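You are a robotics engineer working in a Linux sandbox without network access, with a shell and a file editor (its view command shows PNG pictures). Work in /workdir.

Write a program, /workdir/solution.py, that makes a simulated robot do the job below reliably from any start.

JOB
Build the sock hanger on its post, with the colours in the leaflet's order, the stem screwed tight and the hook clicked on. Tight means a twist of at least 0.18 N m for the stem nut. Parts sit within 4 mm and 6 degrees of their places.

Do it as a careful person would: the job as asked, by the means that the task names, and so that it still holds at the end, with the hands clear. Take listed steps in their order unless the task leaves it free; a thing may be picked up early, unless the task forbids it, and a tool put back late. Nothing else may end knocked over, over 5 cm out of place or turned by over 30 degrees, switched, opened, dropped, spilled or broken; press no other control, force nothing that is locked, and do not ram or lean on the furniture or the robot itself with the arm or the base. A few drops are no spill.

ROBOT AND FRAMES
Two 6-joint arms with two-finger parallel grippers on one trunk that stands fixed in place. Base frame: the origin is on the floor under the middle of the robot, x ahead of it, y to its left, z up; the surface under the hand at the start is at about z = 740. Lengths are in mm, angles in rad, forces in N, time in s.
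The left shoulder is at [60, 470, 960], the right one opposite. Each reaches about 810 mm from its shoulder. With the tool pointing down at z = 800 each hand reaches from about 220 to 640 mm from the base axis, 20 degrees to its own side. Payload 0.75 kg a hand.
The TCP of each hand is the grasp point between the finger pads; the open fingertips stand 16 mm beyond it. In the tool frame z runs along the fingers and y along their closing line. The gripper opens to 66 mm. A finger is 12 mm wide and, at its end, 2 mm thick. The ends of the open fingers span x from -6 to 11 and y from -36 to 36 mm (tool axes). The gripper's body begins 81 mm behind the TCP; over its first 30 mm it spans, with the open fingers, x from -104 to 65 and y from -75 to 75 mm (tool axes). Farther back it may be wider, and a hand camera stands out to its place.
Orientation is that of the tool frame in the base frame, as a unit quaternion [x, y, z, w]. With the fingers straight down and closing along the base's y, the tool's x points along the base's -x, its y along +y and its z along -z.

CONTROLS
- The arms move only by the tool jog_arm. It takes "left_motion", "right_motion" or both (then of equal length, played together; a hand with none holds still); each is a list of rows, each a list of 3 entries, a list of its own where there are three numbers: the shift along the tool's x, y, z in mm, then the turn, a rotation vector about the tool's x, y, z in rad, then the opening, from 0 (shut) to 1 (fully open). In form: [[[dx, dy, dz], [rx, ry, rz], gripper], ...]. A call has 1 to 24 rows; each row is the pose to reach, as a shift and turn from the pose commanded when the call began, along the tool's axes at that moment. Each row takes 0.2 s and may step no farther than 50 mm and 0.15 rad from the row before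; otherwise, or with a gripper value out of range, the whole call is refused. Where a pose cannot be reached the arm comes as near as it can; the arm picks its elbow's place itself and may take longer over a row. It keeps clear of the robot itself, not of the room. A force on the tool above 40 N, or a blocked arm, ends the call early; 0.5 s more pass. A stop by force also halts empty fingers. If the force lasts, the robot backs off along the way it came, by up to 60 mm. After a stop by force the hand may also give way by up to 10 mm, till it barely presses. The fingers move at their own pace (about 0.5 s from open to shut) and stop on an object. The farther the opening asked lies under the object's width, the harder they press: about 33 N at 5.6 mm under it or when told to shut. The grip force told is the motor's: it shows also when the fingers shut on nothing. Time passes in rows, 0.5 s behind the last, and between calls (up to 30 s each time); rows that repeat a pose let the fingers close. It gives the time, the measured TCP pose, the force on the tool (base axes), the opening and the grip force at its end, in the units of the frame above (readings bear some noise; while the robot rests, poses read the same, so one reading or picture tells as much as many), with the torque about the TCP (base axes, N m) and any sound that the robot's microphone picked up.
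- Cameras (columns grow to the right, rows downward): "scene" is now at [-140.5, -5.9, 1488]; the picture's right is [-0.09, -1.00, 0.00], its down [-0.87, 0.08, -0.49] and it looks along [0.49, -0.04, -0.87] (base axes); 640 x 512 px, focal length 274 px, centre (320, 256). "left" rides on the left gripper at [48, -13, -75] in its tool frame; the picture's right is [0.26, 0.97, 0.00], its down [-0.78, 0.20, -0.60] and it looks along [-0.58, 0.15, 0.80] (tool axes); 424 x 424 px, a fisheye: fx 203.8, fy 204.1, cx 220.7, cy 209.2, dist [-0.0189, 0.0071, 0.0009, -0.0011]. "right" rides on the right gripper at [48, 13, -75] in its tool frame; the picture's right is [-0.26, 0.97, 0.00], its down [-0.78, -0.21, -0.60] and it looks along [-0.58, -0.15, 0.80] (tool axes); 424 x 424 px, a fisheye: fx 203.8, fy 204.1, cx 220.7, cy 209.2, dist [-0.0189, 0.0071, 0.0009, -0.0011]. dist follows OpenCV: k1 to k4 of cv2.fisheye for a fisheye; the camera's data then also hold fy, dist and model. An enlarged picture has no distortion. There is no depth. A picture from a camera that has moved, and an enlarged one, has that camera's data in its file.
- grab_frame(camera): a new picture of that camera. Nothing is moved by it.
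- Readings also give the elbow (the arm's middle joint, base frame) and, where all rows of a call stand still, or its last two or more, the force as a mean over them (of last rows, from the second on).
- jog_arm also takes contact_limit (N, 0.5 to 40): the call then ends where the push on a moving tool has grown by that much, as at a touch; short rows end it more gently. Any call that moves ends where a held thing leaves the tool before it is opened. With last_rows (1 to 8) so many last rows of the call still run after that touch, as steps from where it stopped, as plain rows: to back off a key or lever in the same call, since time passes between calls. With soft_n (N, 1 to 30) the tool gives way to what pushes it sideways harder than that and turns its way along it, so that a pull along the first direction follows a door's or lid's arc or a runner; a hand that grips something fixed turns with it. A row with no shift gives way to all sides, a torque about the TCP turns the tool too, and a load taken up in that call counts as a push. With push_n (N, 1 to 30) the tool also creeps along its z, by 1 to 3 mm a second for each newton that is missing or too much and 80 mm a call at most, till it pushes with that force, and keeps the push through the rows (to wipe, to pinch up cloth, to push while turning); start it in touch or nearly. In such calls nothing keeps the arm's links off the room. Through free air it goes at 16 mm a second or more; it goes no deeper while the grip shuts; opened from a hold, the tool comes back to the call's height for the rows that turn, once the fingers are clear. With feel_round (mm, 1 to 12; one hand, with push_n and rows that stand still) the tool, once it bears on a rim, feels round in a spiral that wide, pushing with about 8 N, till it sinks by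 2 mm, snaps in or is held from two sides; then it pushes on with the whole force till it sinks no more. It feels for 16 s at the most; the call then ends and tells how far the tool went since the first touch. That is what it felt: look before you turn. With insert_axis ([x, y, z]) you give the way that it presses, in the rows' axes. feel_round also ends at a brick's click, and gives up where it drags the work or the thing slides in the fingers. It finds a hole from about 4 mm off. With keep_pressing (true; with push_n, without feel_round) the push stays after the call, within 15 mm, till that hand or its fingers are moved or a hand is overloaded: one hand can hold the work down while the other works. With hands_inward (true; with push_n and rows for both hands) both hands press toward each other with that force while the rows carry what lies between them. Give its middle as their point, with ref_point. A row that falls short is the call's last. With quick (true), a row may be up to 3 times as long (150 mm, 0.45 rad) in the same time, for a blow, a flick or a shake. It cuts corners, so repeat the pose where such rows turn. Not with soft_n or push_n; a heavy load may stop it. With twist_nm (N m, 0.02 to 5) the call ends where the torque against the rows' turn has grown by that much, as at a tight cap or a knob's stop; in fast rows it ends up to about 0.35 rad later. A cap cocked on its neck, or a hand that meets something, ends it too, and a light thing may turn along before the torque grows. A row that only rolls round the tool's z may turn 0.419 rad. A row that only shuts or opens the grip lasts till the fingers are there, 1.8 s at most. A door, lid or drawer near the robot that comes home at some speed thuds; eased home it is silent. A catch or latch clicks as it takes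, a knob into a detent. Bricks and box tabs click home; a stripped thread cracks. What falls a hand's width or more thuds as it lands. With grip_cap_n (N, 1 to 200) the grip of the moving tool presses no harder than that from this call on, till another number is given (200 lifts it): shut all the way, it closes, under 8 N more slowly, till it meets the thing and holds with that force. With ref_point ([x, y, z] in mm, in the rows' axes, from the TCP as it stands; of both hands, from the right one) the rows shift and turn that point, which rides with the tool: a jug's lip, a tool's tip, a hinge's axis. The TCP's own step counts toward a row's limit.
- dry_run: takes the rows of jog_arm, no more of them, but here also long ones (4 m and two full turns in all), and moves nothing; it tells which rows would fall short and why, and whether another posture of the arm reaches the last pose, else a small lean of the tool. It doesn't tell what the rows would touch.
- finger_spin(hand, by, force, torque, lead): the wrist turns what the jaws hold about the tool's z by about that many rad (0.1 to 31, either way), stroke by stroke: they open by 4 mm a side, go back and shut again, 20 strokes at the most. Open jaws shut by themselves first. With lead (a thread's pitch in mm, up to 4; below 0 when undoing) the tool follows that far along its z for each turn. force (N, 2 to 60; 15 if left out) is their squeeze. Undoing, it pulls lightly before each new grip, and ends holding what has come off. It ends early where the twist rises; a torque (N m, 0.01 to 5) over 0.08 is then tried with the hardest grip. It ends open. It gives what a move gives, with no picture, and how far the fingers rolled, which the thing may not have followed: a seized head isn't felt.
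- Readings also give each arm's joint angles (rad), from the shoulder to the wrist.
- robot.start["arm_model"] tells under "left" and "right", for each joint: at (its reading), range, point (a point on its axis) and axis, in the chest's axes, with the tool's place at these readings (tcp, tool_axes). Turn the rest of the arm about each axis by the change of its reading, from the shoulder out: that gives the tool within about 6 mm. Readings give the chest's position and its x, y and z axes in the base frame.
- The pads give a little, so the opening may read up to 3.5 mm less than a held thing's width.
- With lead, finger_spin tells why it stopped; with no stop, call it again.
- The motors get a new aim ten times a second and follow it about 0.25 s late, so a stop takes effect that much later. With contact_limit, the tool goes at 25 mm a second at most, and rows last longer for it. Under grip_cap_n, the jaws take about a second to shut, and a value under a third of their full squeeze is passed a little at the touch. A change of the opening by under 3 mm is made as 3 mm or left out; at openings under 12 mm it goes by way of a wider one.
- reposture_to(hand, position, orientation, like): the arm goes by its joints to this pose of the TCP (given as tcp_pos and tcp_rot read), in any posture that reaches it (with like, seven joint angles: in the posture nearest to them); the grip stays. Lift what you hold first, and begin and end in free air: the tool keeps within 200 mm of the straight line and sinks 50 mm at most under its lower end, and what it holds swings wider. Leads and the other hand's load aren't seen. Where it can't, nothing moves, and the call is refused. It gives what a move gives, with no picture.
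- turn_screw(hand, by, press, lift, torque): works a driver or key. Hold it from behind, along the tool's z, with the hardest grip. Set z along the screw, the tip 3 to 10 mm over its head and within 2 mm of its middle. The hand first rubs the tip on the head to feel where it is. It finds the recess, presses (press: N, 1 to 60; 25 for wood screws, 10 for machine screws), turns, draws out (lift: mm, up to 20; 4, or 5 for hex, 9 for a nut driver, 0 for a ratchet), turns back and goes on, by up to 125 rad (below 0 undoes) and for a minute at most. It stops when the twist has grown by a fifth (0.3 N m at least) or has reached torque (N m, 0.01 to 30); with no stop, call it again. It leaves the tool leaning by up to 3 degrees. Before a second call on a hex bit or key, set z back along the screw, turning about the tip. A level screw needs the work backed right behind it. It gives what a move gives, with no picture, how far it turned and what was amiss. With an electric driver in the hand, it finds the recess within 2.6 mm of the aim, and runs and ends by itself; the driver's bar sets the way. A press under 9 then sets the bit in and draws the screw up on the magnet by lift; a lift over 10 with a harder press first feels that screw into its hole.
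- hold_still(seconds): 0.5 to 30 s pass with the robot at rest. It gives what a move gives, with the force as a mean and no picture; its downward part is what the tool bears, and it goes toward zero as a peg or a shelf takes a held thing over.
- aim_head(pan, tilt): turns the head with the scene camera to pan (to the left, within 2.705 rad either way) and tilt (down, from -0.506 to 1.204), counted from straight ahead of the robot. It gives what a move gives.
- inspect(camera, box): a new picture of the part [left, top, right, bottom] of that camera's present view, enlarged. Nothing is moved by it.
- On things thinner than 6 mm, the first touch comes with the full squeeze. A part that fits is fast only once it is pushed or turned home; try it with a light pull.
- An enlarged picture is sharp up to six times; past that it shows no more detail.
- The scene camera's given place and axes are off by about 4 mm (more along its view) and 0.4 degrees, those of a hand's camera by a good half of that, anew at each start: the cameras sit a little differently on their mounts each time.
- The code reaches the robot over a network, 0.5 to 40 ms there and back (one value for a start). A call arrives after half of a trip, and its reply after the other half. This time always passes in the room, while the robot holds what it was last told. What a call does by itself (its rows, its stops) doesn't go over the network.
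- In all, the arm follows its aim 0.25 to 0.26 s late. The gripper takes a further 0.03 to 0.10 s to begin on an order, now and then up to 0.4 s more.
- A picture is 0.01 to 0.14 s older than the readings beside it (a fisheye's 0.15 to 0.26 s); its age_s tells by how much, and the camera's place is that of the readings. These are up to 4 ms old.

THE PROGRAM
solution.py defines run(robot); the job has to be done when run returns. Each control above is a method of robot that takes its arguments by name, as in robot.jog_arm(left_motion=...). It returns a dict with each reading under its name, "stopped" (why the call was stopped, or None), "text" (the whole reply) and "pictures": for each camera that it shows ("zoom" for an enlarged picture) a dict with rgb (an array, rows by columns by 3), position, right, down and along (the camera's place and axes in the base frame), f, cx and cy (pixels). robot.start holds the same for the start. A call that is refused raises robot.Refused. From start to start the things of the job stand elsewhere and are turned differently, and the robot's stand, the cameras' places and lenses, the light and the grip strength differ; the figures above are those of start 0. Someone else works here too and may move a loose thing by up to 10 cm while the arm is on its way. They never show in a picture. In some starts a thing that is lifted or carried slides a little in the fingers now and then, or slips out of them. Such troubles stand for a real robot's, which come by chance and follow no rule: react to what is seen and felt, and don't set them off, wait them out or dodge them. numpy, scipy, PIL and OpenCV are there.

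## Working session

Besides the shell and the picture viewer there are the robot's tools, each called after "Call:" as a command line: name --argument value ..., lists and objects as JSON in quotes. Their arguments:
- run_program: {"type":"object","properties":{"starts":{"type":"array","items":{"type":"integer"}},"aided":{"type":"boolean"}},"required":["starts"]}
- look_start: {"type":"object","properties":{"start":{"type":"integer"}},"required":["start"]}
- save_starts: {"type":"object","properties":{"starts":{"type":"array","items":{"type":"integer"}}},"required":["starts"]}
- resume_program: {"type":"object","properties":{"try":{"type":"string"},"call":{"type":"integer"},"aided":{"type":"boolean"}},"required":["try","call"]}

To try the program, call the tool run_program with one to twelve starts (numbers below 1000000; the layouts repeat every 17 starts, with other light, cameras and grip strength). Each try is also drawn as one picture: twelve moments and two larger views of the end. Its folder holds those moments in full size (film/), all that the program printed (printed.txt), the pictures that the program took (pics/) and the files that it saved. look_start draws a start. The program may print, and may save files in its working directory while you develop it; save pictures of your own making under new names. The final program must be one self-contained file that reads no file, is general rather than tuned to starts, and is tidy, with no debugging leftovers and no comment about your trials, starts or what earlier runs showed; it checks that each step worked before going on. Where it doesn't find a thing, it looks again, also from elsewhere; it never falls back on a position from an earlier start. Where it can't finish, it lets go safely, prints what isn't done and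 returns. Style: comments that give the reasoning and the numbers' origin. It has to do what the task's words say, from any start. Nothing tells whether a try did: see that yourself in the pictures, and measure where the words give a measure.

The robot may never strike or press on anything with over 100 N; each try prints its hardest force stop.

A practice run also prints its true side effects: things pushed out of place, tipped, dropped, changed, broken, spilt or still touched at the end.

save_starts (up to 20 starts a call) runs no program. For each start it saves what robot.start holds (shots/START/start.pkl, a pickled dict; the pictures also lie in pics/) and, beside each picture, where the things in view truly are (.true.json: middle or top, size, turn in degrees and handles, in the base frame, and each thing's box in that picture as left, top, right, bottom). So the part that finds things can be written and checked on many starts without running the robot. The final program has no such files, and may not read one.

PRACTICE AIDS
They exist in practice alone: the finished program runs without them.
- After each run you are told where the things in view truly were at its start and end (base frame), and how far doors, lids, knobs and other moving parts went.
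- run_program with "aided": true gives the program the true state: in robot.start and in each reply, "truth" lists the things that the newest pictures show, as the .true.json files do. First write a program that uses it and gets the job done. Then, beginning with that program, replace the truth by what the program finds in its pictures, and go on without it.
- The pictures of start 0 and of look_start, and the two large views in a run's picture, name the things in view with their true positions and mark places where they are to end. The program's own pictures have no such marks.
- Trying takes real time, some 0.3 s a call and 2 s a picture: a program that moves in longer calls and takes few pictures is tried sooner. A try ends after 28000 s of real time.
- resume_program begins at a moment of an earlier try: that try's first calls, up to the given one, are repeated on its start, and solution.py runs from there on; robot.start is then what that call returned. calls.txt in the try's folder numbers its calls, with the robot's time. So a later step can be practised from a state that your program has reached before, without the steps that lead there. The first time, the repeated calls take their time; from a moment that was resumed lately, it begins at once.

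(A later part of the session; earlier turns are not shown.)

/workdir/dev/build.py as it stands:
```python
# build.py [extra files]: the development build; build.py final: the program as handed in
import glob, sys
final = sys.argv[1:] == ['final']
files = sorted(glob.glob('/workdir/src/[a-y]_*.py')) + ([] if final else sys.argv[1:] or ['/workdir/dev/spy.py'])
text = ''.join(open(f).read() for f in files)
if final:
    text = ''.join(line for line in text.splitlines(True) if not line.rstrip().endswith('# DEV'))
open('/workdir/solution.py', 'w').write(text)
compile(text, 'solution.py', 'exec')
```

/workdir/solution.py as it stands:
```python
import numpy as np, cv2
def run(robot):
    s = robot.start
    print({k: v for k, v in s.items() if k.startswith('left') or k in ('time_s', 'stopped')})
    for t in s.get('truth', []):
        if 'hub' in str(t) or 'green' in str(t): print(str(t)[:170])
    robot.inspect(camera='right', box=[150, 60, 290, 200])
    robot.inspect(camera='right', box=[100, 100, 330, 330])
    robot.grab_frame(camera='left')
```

```bash
cd /workdir && cat src/g_*.py src/d_*.py; cat dev/m1.py; cat dev/k1.py; cat dev/t13.py
```

```text
# ---------------------------------------------------------------------------
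# Choosing grasps
# ---------------------------------------------------------------------------

APPROACH = 55.0               # from here the hand looks at a thing, then goes straight to it
PICK_GAP, RELEASE_GAP = 14.0, 8.0     # by how much the fingers are wider than the thing


class Grasp:
    """The tool's pose in a thing's frame, the thing's width there, and what speaks against it."""

    def __init__(self, T, width, cost, mounts):
        self.T, self.width, self.cost = T, width, cost
        self.mounts = mounts                  # whether the thing may be pushed home by it


def pinches(shape, point, closing, approach, width, leans, spins=(0,), depths=(10,), cost=0.0, mounts=True):
    """Grasps across a point: leaning about the closing line, spun about z, the camera to either side.

    depth is how far beyond the TCP the point lies between the fingers; their tips are at 16.
    """
    grasps = []
    for lean, spin, depth, flip in itertools.product(leans, spins, depths, (1, -1)):
        axes = np.c_[np.cross(closing, approach), closing, approach] * [flip, flip, 1]
        T = rot_z(spin * DEG) @ pose(axes, point) @ rot_y(flip * lean * DEG) @ shift(-3, 0, -depth)
        grasps.append(Grasp(T, width, cost + 0.05 * (depth - min(depths)), mounts))
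    free = gripper_clearance(stack(grasps), width + RELEASE_GAP, [(shape, np.eye(4))]) > 0.5
    return [grasp for grasp, ok in zip(grasps, free) if ok]


def stack(grasps):
    return np.array([grasp.T for grasp in grasps])


def arm_grasps():
    """Over the tenon, where a push does not tip the bar; farther out or flat, only to pass it on."""
    bar, grasps = ARMS["blue"], []
    for x, cost in ((3, 0.0), (10, 0.3), (17, 0.7), (25, 1.2)):
        grasps += pinches(bar, (x, 0, 9), EY, -EZ, 12, range(-50, 56, 5), cost=cost)
    for x, cost in ((96, 0.0), (130, 0.3)):
        grasps += pinches(bar, (x, 0, 7), EY, -EZ, 12, range(-60, 61, 15), cost=cost, mounts=False)
    for x, way in itertools.product((40, 96), (EY, -EY)):
        grasps += pinches(bar, (x, 0, 7), EZ, way, 14, range(-30, 31, 15), depths=(13,), cost=1, mounts=False)
    return grasps


# Nut and hook lie with their x or y upright. A grasp from their upper end can stand them up; by
# the others they are only laid down anew. Where a part is thin, the tool can also lean sideways.
STANDING_LEANS, OTHER_LEANS = range(35, 71, 5), range(80, 151, 10)


def nut_grasps():
    spins = np.arange(156, 205, 6)
    return (pinches(NUT, (0, 0, 33), EY, -EZ, 2 * NUT_RADIUS, STANDING_LEANS, spins, (7, 11))
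            + pinches(NUT, (0, 0, 33), EY, -EZ, 2 * NUT_RADIUS, OTHER_LEANS, spins, (7, 11), mounts=False)
            + pinches(NUT, (0, 0, 8), EY, -EZ, 21.8, range(70, 151, 10), range(144, 217, 6), (12,), 0.7, False)
            + pinches(NUT, (0, 0, 61), EY, -EZ, 7.8, range(40, 131, 10), range(130, 231, 10), (12,), 1, False))


def hook_grasps():
    grasps = []
    for up in (1, -1):
        spins = 90 * up + np.arange(-12, 13, 6)
        grasps += pinches(HOOK, (0, 0, 12), EY, -EZ, 2 * CAP_RADIUS, STANDING_LEANS, spins, (11, 13))
        grasps += pinches(HOOK, (0, 0, 12), EY, -EZ, 2 * CAP_RADIUS, OTHER_LEANS, spins, (11, 13), mounts=False)
        for angle, (leans, depth) in itertools.product(np.arange(50, 281, 15) * DEG, (
                ((-15, 0, 15), 13.5), ((-30, 30), 15), ((-55, -42, 42, 55), 16.5))):
            out = np.array([np.sin(angle), 0, -np.cos(angle)])
            grasps += pinches(HOOK, LOOP_MIDDLE * EZ + LOOP_RADIUS * out, out, up * EY, 2 * WIRE_RADIUS,
                              leans, depths=(depth,), cost=1.5, mounts=False)
    return grasps


ARM_GRASPS, NUT_GRASPS, HOOK_GRASPS = arm_grasps(), nut_grasps(), hook_grasps()
DISC_GRASPS = pinches(DISC, (0, 0, 13), EY, -EZ, 2 * DISC_BOSS, range(0, 51, 10), range(0, 360, 12))
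SCREW_GRASPS = pinches(NUT, (0, 0, 36), EY, -EZ, 2 * NUT_RADIUS, range(20, 56, 5), depths=(9,))
STUD_GRASPS = pinches(HUB, (0, 0, 36), EY, -EZ, 2 * STUD_RADIUS, range(10, 56, 10), range(0, 360, 15), (9,))


def bearings(point, spins, leans, width=0):
    """Poses in which the fingers, this far apart, bear on a point with the lowest edge of their tips."""
    return [Grasp(tool_at(point, spin * DEG, lean * DEG) @ shift(-8, 0, -16), width, lean / 100, False)
            for spin in spins for lean in leans]


ARM_POKES = bearings([1, 0, BAR_TOP], range(0, 360, 15), range(0, 51, 10))
DISC_POKES = [poke for a in range(0, 360, 45)
              for poke in bearings(polar(10, a * DEG, DISC_TOP), [a + 180], (10, 30, 50))]
# The fingers pinch the hook's wire, the loop between them, and stand on the shoulder of its cap.
SHOULDER_GRASPS = [grasp for a in (-15, 0, 15, 165, 180, 195)
                   for grasp in bearings(polar(3, a * DEG, CAP_TOP), [a], range(40, 66, 5), 2 * WIRE_RADIUS)]


def strain(hand, stages):
    """The cost of going through these stages (first axis) of tool poses; infinite if it can't."""
    q = hand.joints_for(stages)
    room = hand.room(stages).min(0)
    smooth = np.abs(np.diff(q, axis=0, prepend=q[:1])).max((0, -1)) < 0.9
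    # A nearly straight elbow or wrist has to turn far for a small correction.
    cost = 4 * np.maximum(0.25 - room, 0) + np.maximum(0.6 - q[..., 4].min(0), 0)
    return np.where((room > 0.02) & smooth, cost, np.inf)


def crowding(hand, costs, stages, widths, obstacles):
    """Adds to the finite costs what nearness to obstacles at these stages costs."""
    least = np.where(np.isfinite(costs), 30.0, 0)
    for width, tools in itertools.product(np.unique(widths), stages):
        which = (least > 0.3) & (widths == width)
        if which.any():
            least[which] = np.minimum(least[which], hand_clearance(hand, tools[which], width, obstacles))
    return costs + np.where(least > 0.3, 0.2 * np.maximum(5 - least, 0) + 0.01 * (30 - least), np.inf)


def pick_costs(hand, T, grasps, obstacles):
    """For each grasp, the cost of taking a thing at T and lifting it."""
    tools = T @ stack(grasps)
    stages = np.array([tools @ shift(z=-APPROACH), tools, shift(z=30) @ tools])
    costs = strain(hand, stages) + [grasp.cost for grasp in grasps]
    widths = np.array([grasp.width + PICK_GAP for grasp in grasps])
    # A fingertip may brush the table: the soft arm gives way by a few millimetres at 2 N.
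    obstacles = [(shape, shift(z=-4 * (shape is FURNITURE)) @ at) for shape, at in obstacles]
    return crowding(hand, costs, stages[1::-1], widths, obstacles)


class Seat:
    """Where a part belongs. Each way is a list of the part's poses on its way in, up to its release."""

    def __init__(self, T, ways, handicaps, mouth, references):
        self.T, self.ways, self.handicaps = T, T @ np.array(ways), np.array(handicaps, float)
        self.mouth = mouth                    # how high the part stands when it rests on the rim
        self.references = references          # the things that show the cameras where the seat is

    def costs(self, hand, grasps, obstacles, slack=-0.3):
        """By way and grasp, the cost of mounting the part and drawing the hand back.

        To save time, a way is left out unless it promises to come within slack of the grasp's best.
        """
        tools = np.swapaxes(self.ways, 0, 1)[:, :, None] @ stack(grasps)
        stages = np.concatenate([tools, tools[-1:] @ shift(z=-25)])
        hopes = self.handicaps[:, None] + [grasp.cost if grasp.mounts else np.inf for grasp in grasps]
        possible = np.isfinite(hopes) & (hand.room(tools[0]) > 0)
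        hopes[~possible] = np.inf
        hopes[possible] += strain(hand, stages[:, possible])
        costs, each = np.full(hopes.shape, np.inf), np.arange(len(grasps))
        widths = np.array([grasp.width + RELEASE_GAP for grasp in grasps])
        for way in np.argsort(hopes, 0):
            hope = np.where(hopes[way, each] < costs.min(0) + slack, hopes[way, each], np.inf)
            costs[way, each] = crowding(hand, hope, stages[:, way, each][[-2, -1, 1]], widths, obstacles)
        return costs


HANDOVER_GAP = 16.0           # the least that the two grippers stay apart


def plan_handover(world, giver, gives, give_costs, take_costs, obstacles):
    """The cheapest way to pass a peg arm to the other hand: (cost, give, take, the arm's pose, approach)."""
    taker, edge = world.other(giver), world.hub.T[0, 3] - TABLE_FRONT
    give_costs = give_costs + [10.0 * (grasp.mounts and len(gives) > 1) for grasp in gives]
    best = [np.argsort(costs)[:min(60, np.isfinite(costs).sum())] for costs in (give_costs, take_costs)]
    if not len(best[0]) or not len(best[1]):
        return None
    gives, takes = [gives[k] for k in best[0]], [ARM_GRASPS[k] for k in best[1]]
    offered, taken = stack(gives), stack(takes)
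    backs = np.array([np.eye(4)] + [shift(*APPROACH * unit([x, 0, -1])) for x in (0, 1, -1)])
    apart = np.array([gripper_clearance(taken[:, None] @ backs, takes[0].width + PICK_GAP, [(gripper_shape(24), T)])
                      for T in offered])
    # The taker comes straight on where it can, else aslant from the side away from the giver.
    back = 1 + np.argmax(apart[..., 1:] - [0, 4, 4], -1)
    apart = np.minimum(apart[..., 0], np.take_along_axis(apart, back[..., None], -1)[..., 0])
    pairs = np.add.outer(give_costs[best[0]], take_costs[best[1]])
    pairs += np.where(apart > HANDOVER_GAP, 0.05 * (30 - apart) + 0.3 * (back > 1), np.inf)
    # They meet above the hanger, well beyond the table's edge, with the thing as upright as may be.
    choices = list(itertools.product(edge + np.array([30, 85, 140]), (-80, 0, 80), range(0, 360, 15),
                                     (0, 25, -25), (0, 45, -45, 90, -90)))
    x, y, yaw, pitch, roll = np.array(choices, float).T
    meetings = rot_z(yaw * DEG) @ rot_y(pitch * DEG) @ rot_x(roll * DEG)
    meetings[:, :3, 3] = np.c_[x, y, 0 * x + 985] - meetings[:, :3, :3] @ offered[:, :3, 3].mean(0) / 2
    ease = [np.array([strain(hand, meetings @ np.array([T, T @ shift(z=-APPROACH)])[:, None]) for T in tools])
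            for hand, tools in ((giver, offered), (taker, taken))]
    total = pairs[..., None] + ease[0][:, None] + ease[1] + (np.abs(pitch) + np.abs(roll)) / 60 + 2 * (x < edge + 60)
    for k in np.argsort(total, None)[:60]:
        i, j, m = np.unravel_index(k, total.shape)
        if not np.isfinite(total[i, j, m]):
            break
        tools = meetings[m] @ offered[i], meetings[m] @ taken[j]
        if taker.room(tools[1] @ backs[back[i, j]]) > 0 and all(
                hand_clearance(hand, T[None], 30, obstacles + arm_bodies(mate, U, 24))[0] > HANDOVER_GAP - 2
                for hand, T, mate, U in ((giver, tools[0], taker, tools[1]), (taker, tools[1], giver, tools[0]))):
            return total[i, j, m], gives[i], takes[j], meetings[m], backs[back[i, j]]
    return None


def cornered(corner, tilt, inset, z):
    """A peg arm's pose in its seat's frame, tipped both ways so that one corner of its tenon is lowest.

    corner gives the signs of its x and y. It lies inset from both walls, and z above the hub's top.
    """
    x, y = corner
    place = shift(x * (SOCKET_HALF - inset), y * (SOCKET_HALF - inset), z)
    return place @ rot_y(x * tilt) @ rot_x(-y * tilt) @ shift(-x * BAR_HALF, -y * BAR_HALF, TENON)


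def socket(world, angle):
    """The pose of a peg arm that is seated at this heading."""
    return world.hub.T @ rot_z(angle) @ shift(SOCKET_RADIUS)


def arm_seat(world, angle, obstacles):
    """The tenon has 0.5 mm of play and no chamfer, and the arm is placed to about 1 mm.

    So it goes in corner first: that corner dips into the socket 4 mm clear of the walls (1.8 mm
    deep at 12 degrees), is drawn into the socket's corner, and is set upright against both walls.
    Fingers that would meet the hub's boss let go with the tenon half in.
    """
    ways, handicaps = [], []
    for corner, tilt, proud in itertools.product(itertools.product((-1, 1), repeat=2), (12, 8), (0, 10)):
        inset = tilt / 4 + 1
        ways.append([cornered(corner, share * tilt * DEG, *place) for share, place in (
            (1, (inset, 14)), (1, (inset, 3)), (1, (-2, -5)), (0, (-1, -12)))] + [shift(z=proud)])
        handicaps.append(0.1 * proud + 0.2 * (12 - tilt) + 0.1 * corner[0])
    T, skin = socket(world, angle), ARMS["blue"].skin
    tips = clearance(apply(T @ np.array(ways), skin[skin[:, 0] > 50]), 0, obstacles, 8).min(1)
    return Seat(T, ways, handicaps + 0.25 * (tips.max() - tips), TENON, [world.hub])


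def peg_seat(world, level, top, proud, references):
    """A seat on a round peg that reaches from level to top above the hub; the part may be turned any way.

    It slides on by itself until it stands proud by so much.
    """
    mouth = top - level
    ways = [[rot_z(spin) @ shift(z=z) for z in (mouth + 12, mouth + 3, mouth - 9, proud)] for spin in ALL_ROUND]
    return Seat(world.hub.T @ shift(z=level), ways, 0 * ALL_ROUND, mouth, references)


# ---------------------------------------------------------------------------
# The parts; their sizes are fitted to enlarged pictures from several sides
# ---------------------------------------------------------------------------

TABLE = 740.0
TABLE_FRONT, TABLE_SIDE = 230.0, 650.0    # from the post that is screwed to it to the table's edges
HUB_LEVEL = 823.0             # the hub's top face, which is the origin of its frame
SOCKET_RADIUS, SOCKET_HALF = 30.55, 6.27
BOSS_TOP, STUD_RADIUS, STUD_TOP = 14.4, 3.85, 48.0
# A peg arm's origin lies on its tenon's axis, level with the bar's underside; x runs along the bar.
BAR_END, BAR_TOP, BAR_HALF, TENON = 138.0, 14.0, 6.0, 22.0
TENON_CORNERS = np.array(list(itertools.product((-BAR_HALF, BAR_HALF), (-BAR_HALF, BAR_HALF), [-TENON])))
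STAR_RADIUS = SOCKET_RADIUS + BAR_END
# Disc, nut and hook have their origin at the mouth of their hole and z along it.
DISC_RADIUS, DISC_PLATE, DISC_BOSS, DISC_TOP = 40.0, 3.6, 14.0, 18.0
NUT_RADIUS, NUT_BODY, NUT_COLLAR, NUT_TOP = 14.2, (20.0, 46.0), 52.0, 66.0
CAP_RADIUS, CAP_TOP, WIRE_RADIUS, LOOP_RADIUS, LOOP_MIDDLE = 9.0, 22.0, 3.7, 20.4, 66.5
COLOURS = ("blue", "green", "yellow", "pink")


def hub_shape():
    hub = Shape("white")
    hub.prism(polygon(8, 41 / np.cos(22.5 * DEG), 22.5 * DEG), -20, 0, edges="ts")
    hub.cylinder(15.9, 0, BOSS_TOP).cylinder(STUD_RADIUS, BOSS_TOP, STUD_TOP, edges="st")
    for k in range(8):
        square = polygon(4, SOCKET_HALF * 2 ** 0.5, 45 * DEG) + [SOCKET_RADIUS, 0]
        square = apply(rot_z(k * 45 * DEG), np.c_[square, np.zeros(4)])
        for a, b in zip(square, np.roll(square, 1, 0)):
            hub.line(a, b, unit(square.mean(0) - (a + b) / 2))
    return hub


def post_shape():
    """The cup that holds the hub, and the foot plate under it, in the hub's frame."""
    post = Shape("wood").prism(polygon(8, 50 / np.cos(22.5 * DEG), 22.5 * DEG), -83, -20, edges="")
    return post.box((-56, 56), (-56, 56), (-83, -72), edges="")


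def arm_shape(colour, top_glance=0.2):
    arm = Shape(colour, 1.2)
    arm.top_glance = top_glance
    arm.rounded_box((-BAR_HALF, BAR_END), (-BAR_HALF, BAR_HALF), (0, BAR_TOP), 0.8)
    arm.rounded_box((-BAR_HALF, BAR_HALF), (-BAR_HALF, BAR_HALF), (-TENON, 1.5), 0.8, (2, 1))
    arm.painted = 2
    for x in (69, 123):                                   # the two clothes pegs
        arm.box((x - 7, x + 7), (-10, 10), (-58, -3), edges="")
    return arm


def rack_shape():
    """The stretch of a rack that belongs to one peg arm, in that arm's frame."""
    rack = Shape("wood").box((-19, 19), (-22, 22), (-72, -1.5), edges="")
    return rack.box((-26, 96), (-22, 22), (-72, -60), edges="")


def board_shape():
    """The small board with two upright pins that lies about on the table."""
    board = Shape("red wood").box((-35, 35), (-75, 75), (0, 8), edges="t")
    board.painted = 1
    for y in (-40, 40):
        board.cylinder(4, 8, 23, shift(y=y), "")
    return board


def leaflet_shape():
    """An A3 sheet that leans back by 30 degrees, and the room under it; x runs up the sheet from its foot."""
    sheet = Shape("white", 5.0).box((0, 300), (-212, 212), (-2, 0), edges="t")
    sheet.painted = 1
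    return sheet.solid([(x, y, z) for x, z in ((7, -12), (280, -12), (75, -130)) for y in (-200, 200)])


def disc_shape():
    disc = Shape("white").cylinder(DISC_RADIUS, 0, DISC_PLATE, edges="bt")
    return disc.cylinder(DISC_BOSS, DISC_PLATE, DISC_TOP, edges="ts").ring(4.4, DISC_TOP, hole=True)


def nut_shape():
    nut = Shape("teal", 1.0).cylinder(10.9, 0, NUT_BODY[0], edges="bs").ring(3.8, 0, hole=True)
    nut.cylinder(NUT_RADIUS, *NUT_BODY, edges="s").ring(13.7, NUT_BODY[0]).ring(13.7, NUT_BODY[1])
    return nut.cylinder(8.4, NUT_BODY[1], NUT_COLLAR, edges="ts").cylinder(3.9, NUT_COLLAR, NUT_TOP, edges="ts")


def hook_shape():
    """The wire leaves the cap along z, bends off towards x and curls back over the axis."""
    hook = Shape("white", 1.0).cylinder(CAP_RADIUS, 0, CAP_TOP)
    a = np.linspace(60, 302, 10) * DEG
    wire = np.vstack([CAP_TOP * EZ, 35.7 * EZ, LOOP_MIDDLE * EZ + LOOP_RADIUS * np.c_[np.sin(a), 0 * a, -np.cos(a)]])
    for a, b in zip(wire, wire[1:]):
        along = unit(b - a)
        hook.cylinder(WIRE_RADIUS, 0, norm(b - a), pose(np.c_[np.cross(EY, along), EY, along], a), "s")
    return hook


@functools.lru_cache(None)
def gripper_shape(width):
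    """Fingers, rail, wrist and both cameras in the tool frame, as the other hand's camera shows them."""
    gripper = Shape("white", halo=1.5)
    levels = ((16, (-1.4, 8), (0, 2)), (-55, (-30, 26), (6.8, 28)), (-75, (-30, 26), (6.8, 35)))
    for s in (1, -1):
        gripper.solid([(x, s * (width / 2 + y), z) for z, xs, ys in levels for x in xs for y in ys])
    gripper.box((-24, 24), (-77, 77), (-104, -77), edges="")
    gripper.box((-42, 30), (-40, 40), (-200, -77), edges="")
    gripper.box((-112, -42), (-24, 24), (-142, -90), edges="")
    return gripper.box((30, 64), (-25, 25), (-100, -78), edges="")


def fingertip_shape(width):
    """The last 25 mm of both fingers, exactly enough to tell how the hand's own camera sits."""
    tips = Shape("black", 0.8)
    for s in (1, -1):
        end, root = ([(x, s * (width / 2 + y), z) for x in xs for y in ys[::int(np.sign(x))]]
                     for z, xs, ys in ((15.5, (-1.4, 8), (0, 2)), (-9.5, (-10.1, 12.3), (2.4, 15))))
        for k in range(4):
            tips.line(end[k - 1], end[k]).line(end[k], root[k])
        tips.solid(end + root)
    return tips


HUB, POST, RACK, BOARD = hub_shape(), post_shape(), rack_shape(), board_shape()
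DISC, NUT, HOOK = disc_shape(), nut_shape(), hook_shape()
LEAFLET, LEAFLET_LEAN = leaflet_shape(), rot_y(-60 * DEG)
# The table's top, the black platform and the arms' feet on it.
FURNITURE = Shape("wood").box((-500, 1200), (-900, 900), (500, TABLE), edges="")
FURNITURE.box((-500, 175), (-900, 900), (TABLE, 835), edges="")
FURNITURE.box((-40, 140), (395, 545), (835, 1000), edges="").box((-40, 140), (-545, -395), (835, 1000), edges="")
# The robot keeps a fingertip some 75 mm from the middle of its other wrist, hence the wide end.
FOREARM_SHAPE = Shape("white").box((-45, 45), (-45, 45), (-40, FOREARM), edges="")
FOREARM_SHAPE.cylinder(58, FOREARM - 55, FOREARM + 55, edges="")
ARMS = {colour: arm_shape(colour) for colour in COLOURS}
# Against the light, a bar's top face loses its colour even when seen from 30 degrees above.
GLARING_ARMS = {colour: arm_shape(colour, 0.5) for colour in COLOURS}

# The ways each part can lie: a pose, and the turns about the vertical that make a difference.
ALL_ROUND = np.arange(0, 360, 10) * DEG
HUB_RESTS = [(shift(z=HUB_LEVEL), [0.0])]
RACK_LEVEL, DROOP = 809.5, 2 * DEG            # in a rack an arm droops, and points away from the robot
RACK_RESTS = [(shift(z=RACK_LEVEL) @ rot_y(DROOP), np.arange(-75, 76, 5) * DEG)]
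# On the table an arm stands on its pegs or lies on either side.
LOOSE_ARM_RESTS = [(shift(z=TABLE + z) @ rot_x(roll * DEG), np.arange(0, 360, 6) * DEG)
                   for z, roll in ((58, 0), (8, 90), (8, -90))]
BOARD_RESTS = [(shift(z=TABLE), np.arange(0, 180, 6) * DEG)]
DISC_RESTS = [(shift(z=TABLE), [0.0])]
NUT_RESTS = [(shift(z=TABLE + NUT_RADIUS) @ rot_y(90 * DEG), ALL_ROUND)]
HOOK_RESTS = [(shift(z=TABLE + CAP_RADIUS + 1) @ rot_y(94 * DEG) @ rot_z(s * 90 * DEG), ALL_ROUND) for s in (1, -1)]
# m1.py OUT RUN...: refit the logged measurements of peg arms whose true place is known, with other references
exec(open('/workdir/dev/showm.py').read().split("if __name__")[0])
class O:
    def __init__(s, **k): s.__dict__.update(k)
def stub_shape(colour, end):
    arm = Shape(colour, 1.2); arm.top_glance = 0.2
    arm.rounded_box((-BAR_HALF, BAR_END), (-BAR_HALF, BAR_HALF), (0, BAR_TOP), 0.8)
    return arm
def cases(L):
    E = [e for e in L if e['tag'] in ('measure', 'snap')]
    i, cur = 0, []
    while i < len(E):
        e = E[i]
        if e['tag'] == 'snap':
            if 'arm done' in e['label'] and cur:
                rel = [c for c in cur if not c[0]['held']]; held = [c for c in cur if c[0]['held']]
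                if rel: yield 'seated', rel[-1]
                if held and held[-1][0]['k'] == 0: yield 'caught', held[-1]
            cur = []; i += 1
        else:
            if 'peg arm' in e['name']: cur.append((e, E[i + 1]))
            i += 2
def refit(pair, variant):
    a, b = pair; things = [O(name=n, shape=shape_of(n), T=T) for n, T in a['things']]
    hub = things[1]; assert hub.name == 'hub'
    angle = np.round(heading(apply(inv(hub.T), a['centre'])) / (45 * DEG)) * 45 * DEG
    seatT = hub.T @ rot_z(angle) @ shift(SOCKET_RADIUS)
    thing = O(name='', shape=shape_of(a['name']), T=None); refs = [hub]
    mounted = [t for t in things if 'peg arm' in t.name and t.T is not None and norm(gap(t.T, hub.T)[:3]) < 40]
    if variant >= 2:
        for t in mounted:
            S = hub.T @ rot_z(np.round(heading(apply(inv(hub.T), t.T[:3, 3])) / (45 * DEG)) * 45 * DEG) @ shift(SOCKET_RADIUS)
            d = gap(np.eye(4), inv(S) @ t.T)
            t.T = S @ (nudged(np.eye(4), d * [0, 0, 0, 0, 1, 1]) if variant == 2 else rot_y(1.3 * DEG))
        refs += mounted
    hand = O(width=0, load=thing if a['held'] else None, at=a['own'], gripper=(gripper_shape(round(a['widths'][0])), a['own']))
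    idle = O(width=0, gripper=(gripper_shape(round(a['widths'][1])), a['mate']))
    world = O(things=[], other=lambda h: idle, arms=[thing], standing=lambda *but: [(t.shape, t.T) for t in things if t.T is not None and t not in but])
    part = a['part']
    if variant and not a['held']: part = seatT @ nudged(np.eye(4), gap(np.eye(4), inv(seatT) @ part) * [0, 0, 0, 0, 1, 1])
    views = [(unpack(e['view']), np.eye(4)[e['k']]) for e in pair]
    t = time.time(); score, T, x = fit_to_seat(world, hand, thing, O(T=seatT, references=refs), views, part)
    if a['held']: T = nudged(T, x[0], seatT[:3, 3])
    return np.r_[len(mounted), score, gap(np.eye(4), inv(seatT) @ T) / np.repeat([1, DEG], 3), time.time() - t]
if __name__ == '__main__':
    out = []
    for run in sys.argv[2:]:
        for kind, pair in cases(load(run)):
            out.append((run, kind, pair[0]['name'], [refit(pair, v) if v in (0, 3) and kind == 'caught' else None for v in range(4)]))
        pickle.dump(out, open(sys.argv[1], 'wb'))
exec(open('/workdir/dev/kin.py').read())
VERBOSE=len(sys.argv)>2
for n in eval(sys.argv[1]):
    W=surveyed(n); t=time.time(); ROWS[0]=0; done=[]
    try:
        build(W,done); withdraw(W)
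        print(n,'ok rows',ROWS[0],'%.0fs'%(time.time()-t),SIDES,flush=True); SIDES.clear()
    except Trouble as e: print(n,'TROUBLE',e,len(done),'%.0fs'%(time.time()-t),flush=True)
import runpy, pickle, os, sys, numpy as np
os.chdir('/tmp'); G=runpy.run_path('/workdir/solution.py')
class R:
    class Refused(Exception): pass
    start=pickle.load(open('/workdir/shots/3/start.pkl','rb'))
    def inspect(s,camera,box): return {'pictures':{'zoom':s.start['pictures'][camera]}}
    def hold_still(s,**k): return s.start
W=G['World'](G['Counted'](R())); G['WORLD'].append(W)
v=W.hands[1].look(np.array([400,0,800.])); G['note']('x',view=G['pack'](v)); W.hands[0].load=W.nut; W.hands[0].grasp=W.nut.grasps[0]; G['snap'](W,'a',way=np.eye(4)); G['say']('hi')
S=pickle.load(open('log.pkl','rb'))[-1]; W2=G['restore'](R(),S); print(S['call'],W2.hands[0].load.name,len(pickle.dumps(S)))
```

```bash
cd /workdir && cat src/e_*.py; cat dev/kin.py; cat dev/ed.py; cat dev/e20.py; cat dev/resume.py
```

```text
# ---------------------------------------------------------------------------
# The things in the room, and ways between them
# ---------------------------------------------------------------------------

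class Thing:
    def __init__(self, name, shape, T=None, rests=(), grasps=None):
        self.name, self.shape, self.rests, self.grasps = name, shape, rests, grasps
        self.T = T                            # where it stands; None in a hand or while lost
        self.held = None                      # its pose in the tool frame, while a hand has it
        self.plan = None                      # the plan by which it was last gripped
        self.racked = shape is RACK or rests is RACK_RESTS    # a piece of a rack, or an arm still in one
        self.mounted = False


def clearance(P, pad, obstacles, most=30.0):
    """For each set of points in P, how far it stays from the obstacles beyond each point's pad."""
    flat, pad = np.array(P.reshape(-1, 3).T, np.float32, order="C"), np.broadcast_to(pad, P.shape[:-1]).ravel()
    far, reach = np.full(len(pad), float(most)), most + pad.max(initial=0)
    for shape, T in obstacles:
        corners, back = apply(T, shape.corners), np.float32(inv(T))
        low, high = np.float32([corners.min(0) - reach, corners.max(0) + reach])[..., None]
        near = np.nonzero(((flat > low) & (flat < high)).all(0))[0]
        if len(near):
            local = back[:3, :3] @ flat[:, near] + back[:3, 3:]
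            far[near] = np.minimum(far[near], shape.distance(local, reach) - pad[near])
    return far.reshape(P.shape[:-1]).min(-1)


def gripper_clearance(tools, width, obstacles):
    """The farther a point is from the TCP, the less surely it is placed: its pad is 4 % of that."""
    skin = gripper_shape(round(width)).skin
    return clearance(apply(tools, skin), 0.04 * np.linalg.norm(skin, axis=1), obstacles)


def hand_clearance(hand, tools, width, obstacles, load=None):
    """The clearance of gripper, forearm and a load (shape, pose in the tool frame) at these poses."""
    elbows = joint_frames(hand.side, inverse(hand.side, tools))[1]
    least = np.minimum(gripper_clearance(tools, width, obstacles),
                       clearance(apply(elbows, np.outer(np.linspace(0, FOREARM, 9), EZ)), 52, obstacles))
    if load is not None:
        least = np.minimum(least, clearance(apply(tools @ load[1], load[0].skin), 0, obstacles))
    return least


def arm_bodies(hand, T, width):
    """The hand's gripper and forearm as obstacles, with the tool at T."""
    return [(gripper_shape(round(width)), T), (FOREARM_SHAPE, joint_frames(hand.side, inverse(hand.side, T))[1])]


def raised(hand, T, height):
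    """T lifted, and drawn in towards the shoulder as far as it takes to keep it in reach."""
    T = shift(z=height) @ T
    w = T[:3, 3] - WRIST_TO_TCP * T[:3, 2] - shoulder(hand.side)
    most = np.sqrt(max(598 ** 2 - w[2] ** 2, 0))
    return shift(*-polar(max(0.0, norm(w[:2]) - most) * min(1, height / 30), heading(w))) @ T


class World:
    def __init__(self, robot):
        self.link = Link(robot)
        self.hands = [Hand(self.link, "left"), Hand(self.link, "right")]
        self.head, self.head_fix = View(robot.start["pictures"]["scene"]), np.eye(4)
        self.things = [Thing("furniture", FURNITURE, np.eye(4))]
        self.hub = self.add("hub", HUB, rests=HUB_RESTS)
        self.arms = [self.add(f"{colour} peg arm", ARMS[colour], rests=RACK_RESTS, grasps=ARM_GRASPS)
                     for colour in 2 * COLOURS]
        self.disc = self.add("disc", DISC, rests=DISC_RESTS, grasps=DISC_GRASPS)
        self.nut = self.add("stem nut", NUT, rests=NUT_RESTS, grasps=NUT_GRASPS)
        self.hook = self.add("hook", HOOK, rests=HOOK_RESTS, grasps=HOOK_GRASPS)
        self.parts = [*self.arms, self.disc, self.nut, self.hook]
        self.post, self.leaflet = self.add("post", POST), self.add("leaflet", LEAFLET)
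        self.racks = [self.add("rack", RACK) for _ in self.arms]
        self.board = self.add("board", BOARD, rests=BOARD_RESTS)
        self.surveyed = False

    def add(self, *description, **more):
        self.things.append(Thing(*description, **more))
        return self.things[-1]

    def rack_at(self, T):
        """The pieces of the rack that has a slot at T, and the arms in it. Its slots span 132 mm."""
        return [thing for thing in self.things
                if thing.racked and thing.T is not None and norm(gap(T, thing.T)[:3]) < 150]

    def move(self, thing, T):
        """Note a thing's new place. With an arm in a rack go that rack and its other arms."""
        old = thing.T
        for other in self.rack_at(old) if thing.racked and old is not None else []:
            other.T = nudged(other.T, gap(old, T) * [1, 1, 1, 0, 0, 1], old[:3, 3])
        thing.T = T
        if thing.racked and T is not None:
            self.racks[self.arms.index(thing)].T = T @ rot_y(-DROOP)

    def look(self, points, margin):
        """An enlarged picture from the head that holds these points."""
        view = self.link.enlarge("scene", self.head.project(apply(inv(self.head_fix), points)), margin, 85)
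        view.camera = self.head_fix @ view.camera
        return view

    def other(self, hand):
        return self.hands[hand is self.hands[0]]

    def holder(self, thing):
        return next((hand for hand in self.hands if hand.load is thing), None)

    def standing(self, *but):
        return [(thing.shape, thing.T) for thing in self.things if thing.T is not None and thing not in but]

    def bodies(self, hand):
        """A hand with its load, as it is now."""
        load = [(hand.load.shape, hand.at @ hand.load.held)] if hand.load else []
        return arm_bodies(hand, hand.at, hand.width) + load

    def route(self, hand, target, margin=14.0):
        """Joint angles to target: up, across and down, as low as keeps the margin. None if blocked."""
        obstacles = self.standing() + self.bodies(self.other(hand))
        load = hand.load and (hand.load.shape, hand.load.held)
        width = max(hand.width, hand.opening)
        ends = np.array([hand.at, target])
        at_ends = np.minimum(hand_clearance(hand, ends, width, obstacles, load), margin) - 1.5

        def free(path):
            """Near either end it needs no more clearance than that end has."""
            fine = np.vstack([path, (path[1:] + path[:-1]) / 2])
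            tools = hand.pose_at(fine)
            away = np.linalg.norm(tools[:, None, :3, 3] - ends[:, :3, 3], axis=2)
            need = np.minimum((at_ends + 0.15 * np.maximum(away - 30, 0)).min(1), margin)
            return (hand_clearance(hand, tools, width, obstacles, load) >= need).all()

        def climb(T, q, slant):
            """The ever longer ways up from T, and whether something stood in the way of the next."""
            ways = [q[None]]
            for height in (30, 60, 90, 120, 160, 210):
                step = hand.joints_for(raised(hand, shift(*slant * min(height, 60)) @ T, height))
                if joint_room(step) < min(joint_room(q), 0) - 0.03 or np.abs(step - ways[-1][-1]).max() > 0.7:
                    break
                if not free(np.array([ways[-1][-1], step])):
                    return ways, True
                ways.append(np.vstack([ways[-1], step]))
            return ways, False

        rises = []
        for T, q in zip(ends, (hand.joints, hand.joints_for(target))):
            ways, blocked = climb(T, q, np.zeros(3))
            if blocked:
                ways = max([ways] + [climb(T, q, polar(0.5, a))[0] for a in np.arange(8) * 45 * DEG], key=len)
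            rises.append(ways)
        for up, down in sorted(itertools.product(*rises), key=lambda pair: len(pair[0]) + len(pair[1])):
            across = np.vstack([up[-1], hand.swing(up[-1], down[-1])])
            path = np.vstack([up[1:], across[1:], down[-2::-1]])
            if free(across) and not hand.barred(path):
                return path
        return None

    def go(self, hand, target):
        """Move a hand through free air. The other hand, if it is empty, gets out of the way."""
        hand.leave()
        mate = self.other(hand)
        ahead, load = np.array([target, target @ shift(z=55)]), hand.load and (hand.load.shape, hand.load.held)
        if mate.load is None and hand_clearance(hand, ahead, hand.opening, self.bodies(mate), load).min() < 25:
            self.park(mate)
        path = self.route(hand, target)
        for blocker in (mate, hand) if mate.load is None else (hand,):
            if path is None:
                self.park(blocker)
                path = self.route(hand, target)
        if path is None:
            raise Trouble(f"no free way for the {hand.name} hand")
        hand.follow(path)

    def park(self, hand):
        """Beside the work and above everything, where the hand hides nothing from the head."""
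        hand.leave()
        target = tool_at([330, -480 * hand.side, 1000], 0, 0)
        if norm(gap(hand.at, target)[:3]) > 20:
            path = self.route(hand, target)
            path = self.route(hand, target, 3.0) if path is None else path
            if path is None:
                raise Trouble(f"the {hand.name} hand is hemmed in")
            hand.follow(path)
exec(open('/workdir/dev/fake.py').read())
# kinematic stand-in: moves succeed exactly, cameras confirm the belief
import traceback
VERBOSE=False; ROWS=[0]
def say(*a):
    if VERBOSE or a[0] in ('rack','TROUBLE'): print('   ',*a)
def _put(h,q):
    r=h.link.reply=dict(h.link.reply); T=forward(h.side,q); r[h.name+'_joint angles']=np.insert(q,2,0); r[h.name+'_tcp_pos']=T[:3,3]; r[h.name+'_tcp_rot']=Rotation.from_matrix(T[:3,:3]).as_quat()
    r[h.name+'_grip_width']=h.opening if h.opening>0 else getattr(h,'on',0)
def _follow(h,path,**o):
    path=np.array(path); ROWS[0]+=len(path)+4
    if joint_room(path).min()<-0.12: print('      ROOM',h.name,joint_room(path).min(),path[joint_room(path).argmin()])
    _put(h,path[-1])
Hand.follow=_follow
Hand.play=lambda h,aims,**o:_follow(h,aims)
Hand.leading=lambda h,path:(path,0)
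Hand.settle=lambda h,T,*a:_put(h,h.joints_for(T))
def _grip(h,o): h.opening=o; _put(h,h.joints)
Hand.grip=_grip
Hand.look=lambda h,*a:None
def locate(shape,T,*a,**k): return Fit(T,0.8,100)
def measure(world,hand,thing,seat,two_sides=False):
    if two_sides:
        i=world.other(hand); z=i.at[:3,2]; ok=take_post(world,i,i.posts); SIDES.append(int(angle_between(z,i.at[:3,2])/DEG) if ok else -1)
    if thing is not hand.load and hand.opening==0 and thing in world.arms: thing.T=seat.T@rot_y(DROOP); say('poked by',hand.name)
    if thing is world.hook and thing is not hand.load: HK.append(1); world.link.heard='snap'*(len(HK)>1); thing.T=shift(z=-height(seat,thing.T))@thing.T
    return True
_close=close_on
def close_on(hand,thing,T,grasp): hand.on=grasp.width-1; r=_close(hand,thing,T,grasp); hand.on=0 if r is None else hand.on; return r

HK=[]; SIDES=[]
def snap(*a,**k): pass
Link.call=lambda s,*a,**k:s.reply
Hand.shut_on=lambda h,w:True
Hand.bear=lambda *a:None
Hand.relax=lambda h:None
SN=[0]
Hand.barred=lambda h,p:False
def stroke(hand,nut,tools,steps,force):
    SN[0]+=1; drive(hand,hand.joints_for(tools[1:]))
    if SN[0]==1: print('    stroke',hand.name,len(tools),'lean %.0f'%(angle_between(tools[0][:3,2],-EZ)/DEG))
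    for k in range(steps): yield float(SN[0]>6)
def survey(W):
    SN[0]=0; HK.clear()
    for h in W.hands: W.park(h)
    return [('blue', 90*DEG), ('green', 135*DEG), ('yellow', 0.0), ('pink', 45*DEG)]
def comes_along(*a): return -1
def drive(hand,path,pushes=0): _follow(hand,path)
def sub(p,*pairs):
    p='/workdir/'+p; s=open(p).read()
    for a,b in pairs:
        assert s.count(a)==1,(p,a,s.count(a))
        s=s.replace(a,b)
    open(p,'w').write(s)
def between(p,a,b,new):
    p='/workdir/'+p; s=open(p).read(); i=s.index(a); j=len(s) if b is None else s.index(b,i)
    open(p,'w').write(s[:i]+new+s[j:])

def run(robot):
    W = restore(robot, STATE)
    colours = [('blue', 90*DEG), ('green', 135*DEG), ('yellow', 0.0), ('pink', 45*DEG)]
    try:
        for colour, angle in colours:
            arms = [a for a in W.arms if a.shape is ARMS[colour]]
            if all(a.mounted for a in arms): continue
            if any(a.mounted for a in arms):
                done = [a for a in arms if a.mounted][0]; arm = [a for a in arms if not a.mounted][0]
                turn = angle if norm(gap(socket(W, angle), done.T)[:3]) > 20 else angle + np.pi
                jobs = [(arm, arm_seat(W, turn, W.standing(*arms)))]
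            else:
                jobs = persist(W, pair_off, colour, angle)
            for arm, seat in jobs:
                persist(W, mount, arm, seat, press_home)
    finally:
        save()
# resume.py RUN LABEL experiment.py : build with the snapshot embedded as STATE
import sys, glob, pickle, base64, zlib, subprocess
d = sorted(glob.glob('/workdir/runs/%s*' % sys.argv[1]))[0]
snaps = [e for e in pickle.load(open(d + '/log.pkl', 'rb')) if e['tag'] == 'snap']
print([(e['label'], e['call'], round(e['time'])) for e in snaps])
S = [e for e in snaps if e["label"] == sys.argv[2]][int(sys.argv[4]) if len(sys.argv) > 4 else -1]
open('/tmp/state.py', 'w').write("\nimport base64, zlib\nSTATE = pickle.loads(zlib.decompress(base64.b64decode(%r)))\n" % base64.b64encode(zlib.compress(pickle.dumps(S))))
subprocess.run(['python3', '/workdir/dev/build.py', '/workdir/dev/spy.py', '/tmp/state.py', sys.argv[3]], check=True)
print('try', d.split('/')[-1], 'call', S['call']); print(''.join(open(d + '/calls.txt').readlines()[max(0, S['call'] - 2):S['call'] + 1]))
```

```bash
cd /workdir && sed -n '/^def adjust/,/^def locate/p' src/b_vision.py; sed -n '/^def locate/,/^def [a-z]*(/p' src/b_vision.py | head -60; ls -d tries/* runs/* 2>/dev/null | tail -40
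```

```text
def adjust(bodies, hiders, views, covs, centre, start=None, sigmas=(8, 4, 2, 1.2), unseen=()):
    """Find the nudges about a centre that lay the bodies' edges on the pictures' edges.

    There is one unknown nudge for each covariance in covs. Bodies and hiders are (shape, pose,
    mix) and views (view, mix), where mix tells which of the nudges move that thing. The window
    in which edges count narrows from round to round. unseen are the (body, view) numbers to leave
    out. Returns the nudges and, by body and view, the share of the edge points that fit and their number.
    """
    n, prior = len(covs), np.linalg.inv(block_diag(*covs))
    x = np.zeros((n, 6)) if start is None else np.array(start, float)
    for sigma in sigmas:
        traces = []
        for v, (view, riding) in enumerate(views):
            things = [(shape, nudged(T, np.subtract(mix, riding) @ x, centre)) for shape, T, mix in bodies + hiders]
            for b, (shape, T, mix) in enumerate(bodies):
                trace = Trace(*things[b], view, things[:b] + things[b + 1:])
                if len(trace.P) > 5 and (b, v) not in unseen:
                    trace.search(int(3 * sigma) + 2)
                    traces.append((b, v, trace, T, np.subtract(mix, riding)))
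        shares, counts = np.zeros((2, len(bodies), len(views)))
        for _ in range(5):
            # Each trace's swell is one more unknown.
            H = block_diag(prior, np.diag([trace.swell_size ** -2 for _, _, trace, _, _ in traces]))
            g = -H @ np.r_[x.ravel(), [trace.swell for _, _, trace, _, _ in traces]]
            for k, (b, v, trace, T, mix) in enumerate(traces):
                off, sure, J = trace.residuals(nudged(T, mix @ x, centre), sigma, centre)
                outline = trace.kind == OUTLINE
                J = np.c_[np.kron(mix[None], J), np.outer(outline, np.eye(len(traces))[k])]
                # Errors along an edge go together: a view counts as some 40 independent points.
                w = sure * min(1.0, 40 / len(off)) / (0.5 * sigma) ** 2
                H += J.T @ (J * w[:, None])
                g += J.T @ (w * off)
                counts[b, v] = (trace.kind != CREASE).sum()
                shares[b, v] = sure[trace.kind != CREASE].sum() / (counts[b, v] + 5)
            step = np.linalg.solve(H, g)
            x = x + step[:6 * n].reshape(n, 6)
            for (_, _, trace, _, _), change in zip(traces, step[6 * n:]):
                trace.swell = np.clip(trace.swell + change, -2.5 * trace.swell_size, 2.5 * trace.swell_size)
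    return x, shares, counts


class Fit:
    """A fitted pose, the share of its edge points that lie on picture edges, and their number."""

    def __init__(self, T, score, points):
        self.T, self.score, self.points = T, score, points


def refine(shape, guess, cov, views, hiders=(), start=np.zeros(6), sigmas=(8, 4, 2, 1.2)):
    """Fit one shape to pictures; cov is how unsure the guess is.

    The first camera is taken as known, and the others to 0.4 mm and 0.15 degrees against it.
    """
    mixes = np.eye(len(views))
    x, shares, counts = adjust([(shape, guess, mixes[0])], [(s, T, 0 * mixes[0]) for s, T in hiders],
                               list(zip(views, mixes * (1 - mixes[0]))), [cov] + [spread(0.4, 0.15)] * (len(views) - 1),
                               guess[:3, 3], np.outer(mixes[0], start), sigmas)
    return Fit(nudged(guess, x[0]), float((shares * counts).sum() / max(counts.sum(), 1)), int(counts.sum()))


def locate(shape, guess, cov, views, hiders=(), reach=0.0, tries=3, sigmas=(8, 4, 2, 1.2)):
def locate(shape, guess, cov, views, hiders=(), reach=0.0, tries=3, sigmas=(8, 4, 2, 1.2)):
    """Like refine, but first looks up to reach mm round the guess in the first view."""
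    view, starts = views[0], [np.zeros(6)]
    trace = Trace(shape, guess, view, hiders)
    if reach and len(trace.P) > 5:
        per_px = apply(inv(view.camera) @ guess, trace.P.mean(0))[2] / view.f
        # Each shift in the picture is made by the likeliest nudge that gives it.
        across = np.c_[view.camera[:3, :2].T, np.zeros((2, 3))]
        gain = cov @ across.T @ np.linalg.inv(across @ cov @ across.T)
        starts += [gain @ s * per_px for s in trace.best_shifts(reach / per_px, tries)]
    return max((refine(shape, guess, cov, views, hiders, start, sigmas) for start in starts),
               key=lambda fit: fit.score * min(1.0, fit.points / max(1, 0.5 * len(trace.P))) ** 0.5)


def search(shape, rests, views, hiders, area, holder=None, count=4):
runs/036_start356
runs/037_start349
runs/038_start340
runs/038_start341
runs/038_start343
runs/038_start346
runs/039_start357
runs/039_start358
runs/039_start359
runs/039_start360
runs/039_start361
runs/039_start362
runs/039_start363
runs/039_start365
runs/039_start366
runs/039_start368
runs/039_start369
runs/039_start371
runs/040_start362
runs/041_start362
runs/042_start358
runs/043_start374
runs/043_start375
runs/043_start376
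runs/043_start377
runs/043_start378
runs/043_start379
runs/043_start380
runs/043_start381
runs/043_start382
runs/043_start383
runs/043_start384
runs/043_start385
runs/044_start380
runs/044_start382
runs/044_start384
runs/044_start385
runs/045_start385
runs/046_start385
runs/047_start385
```

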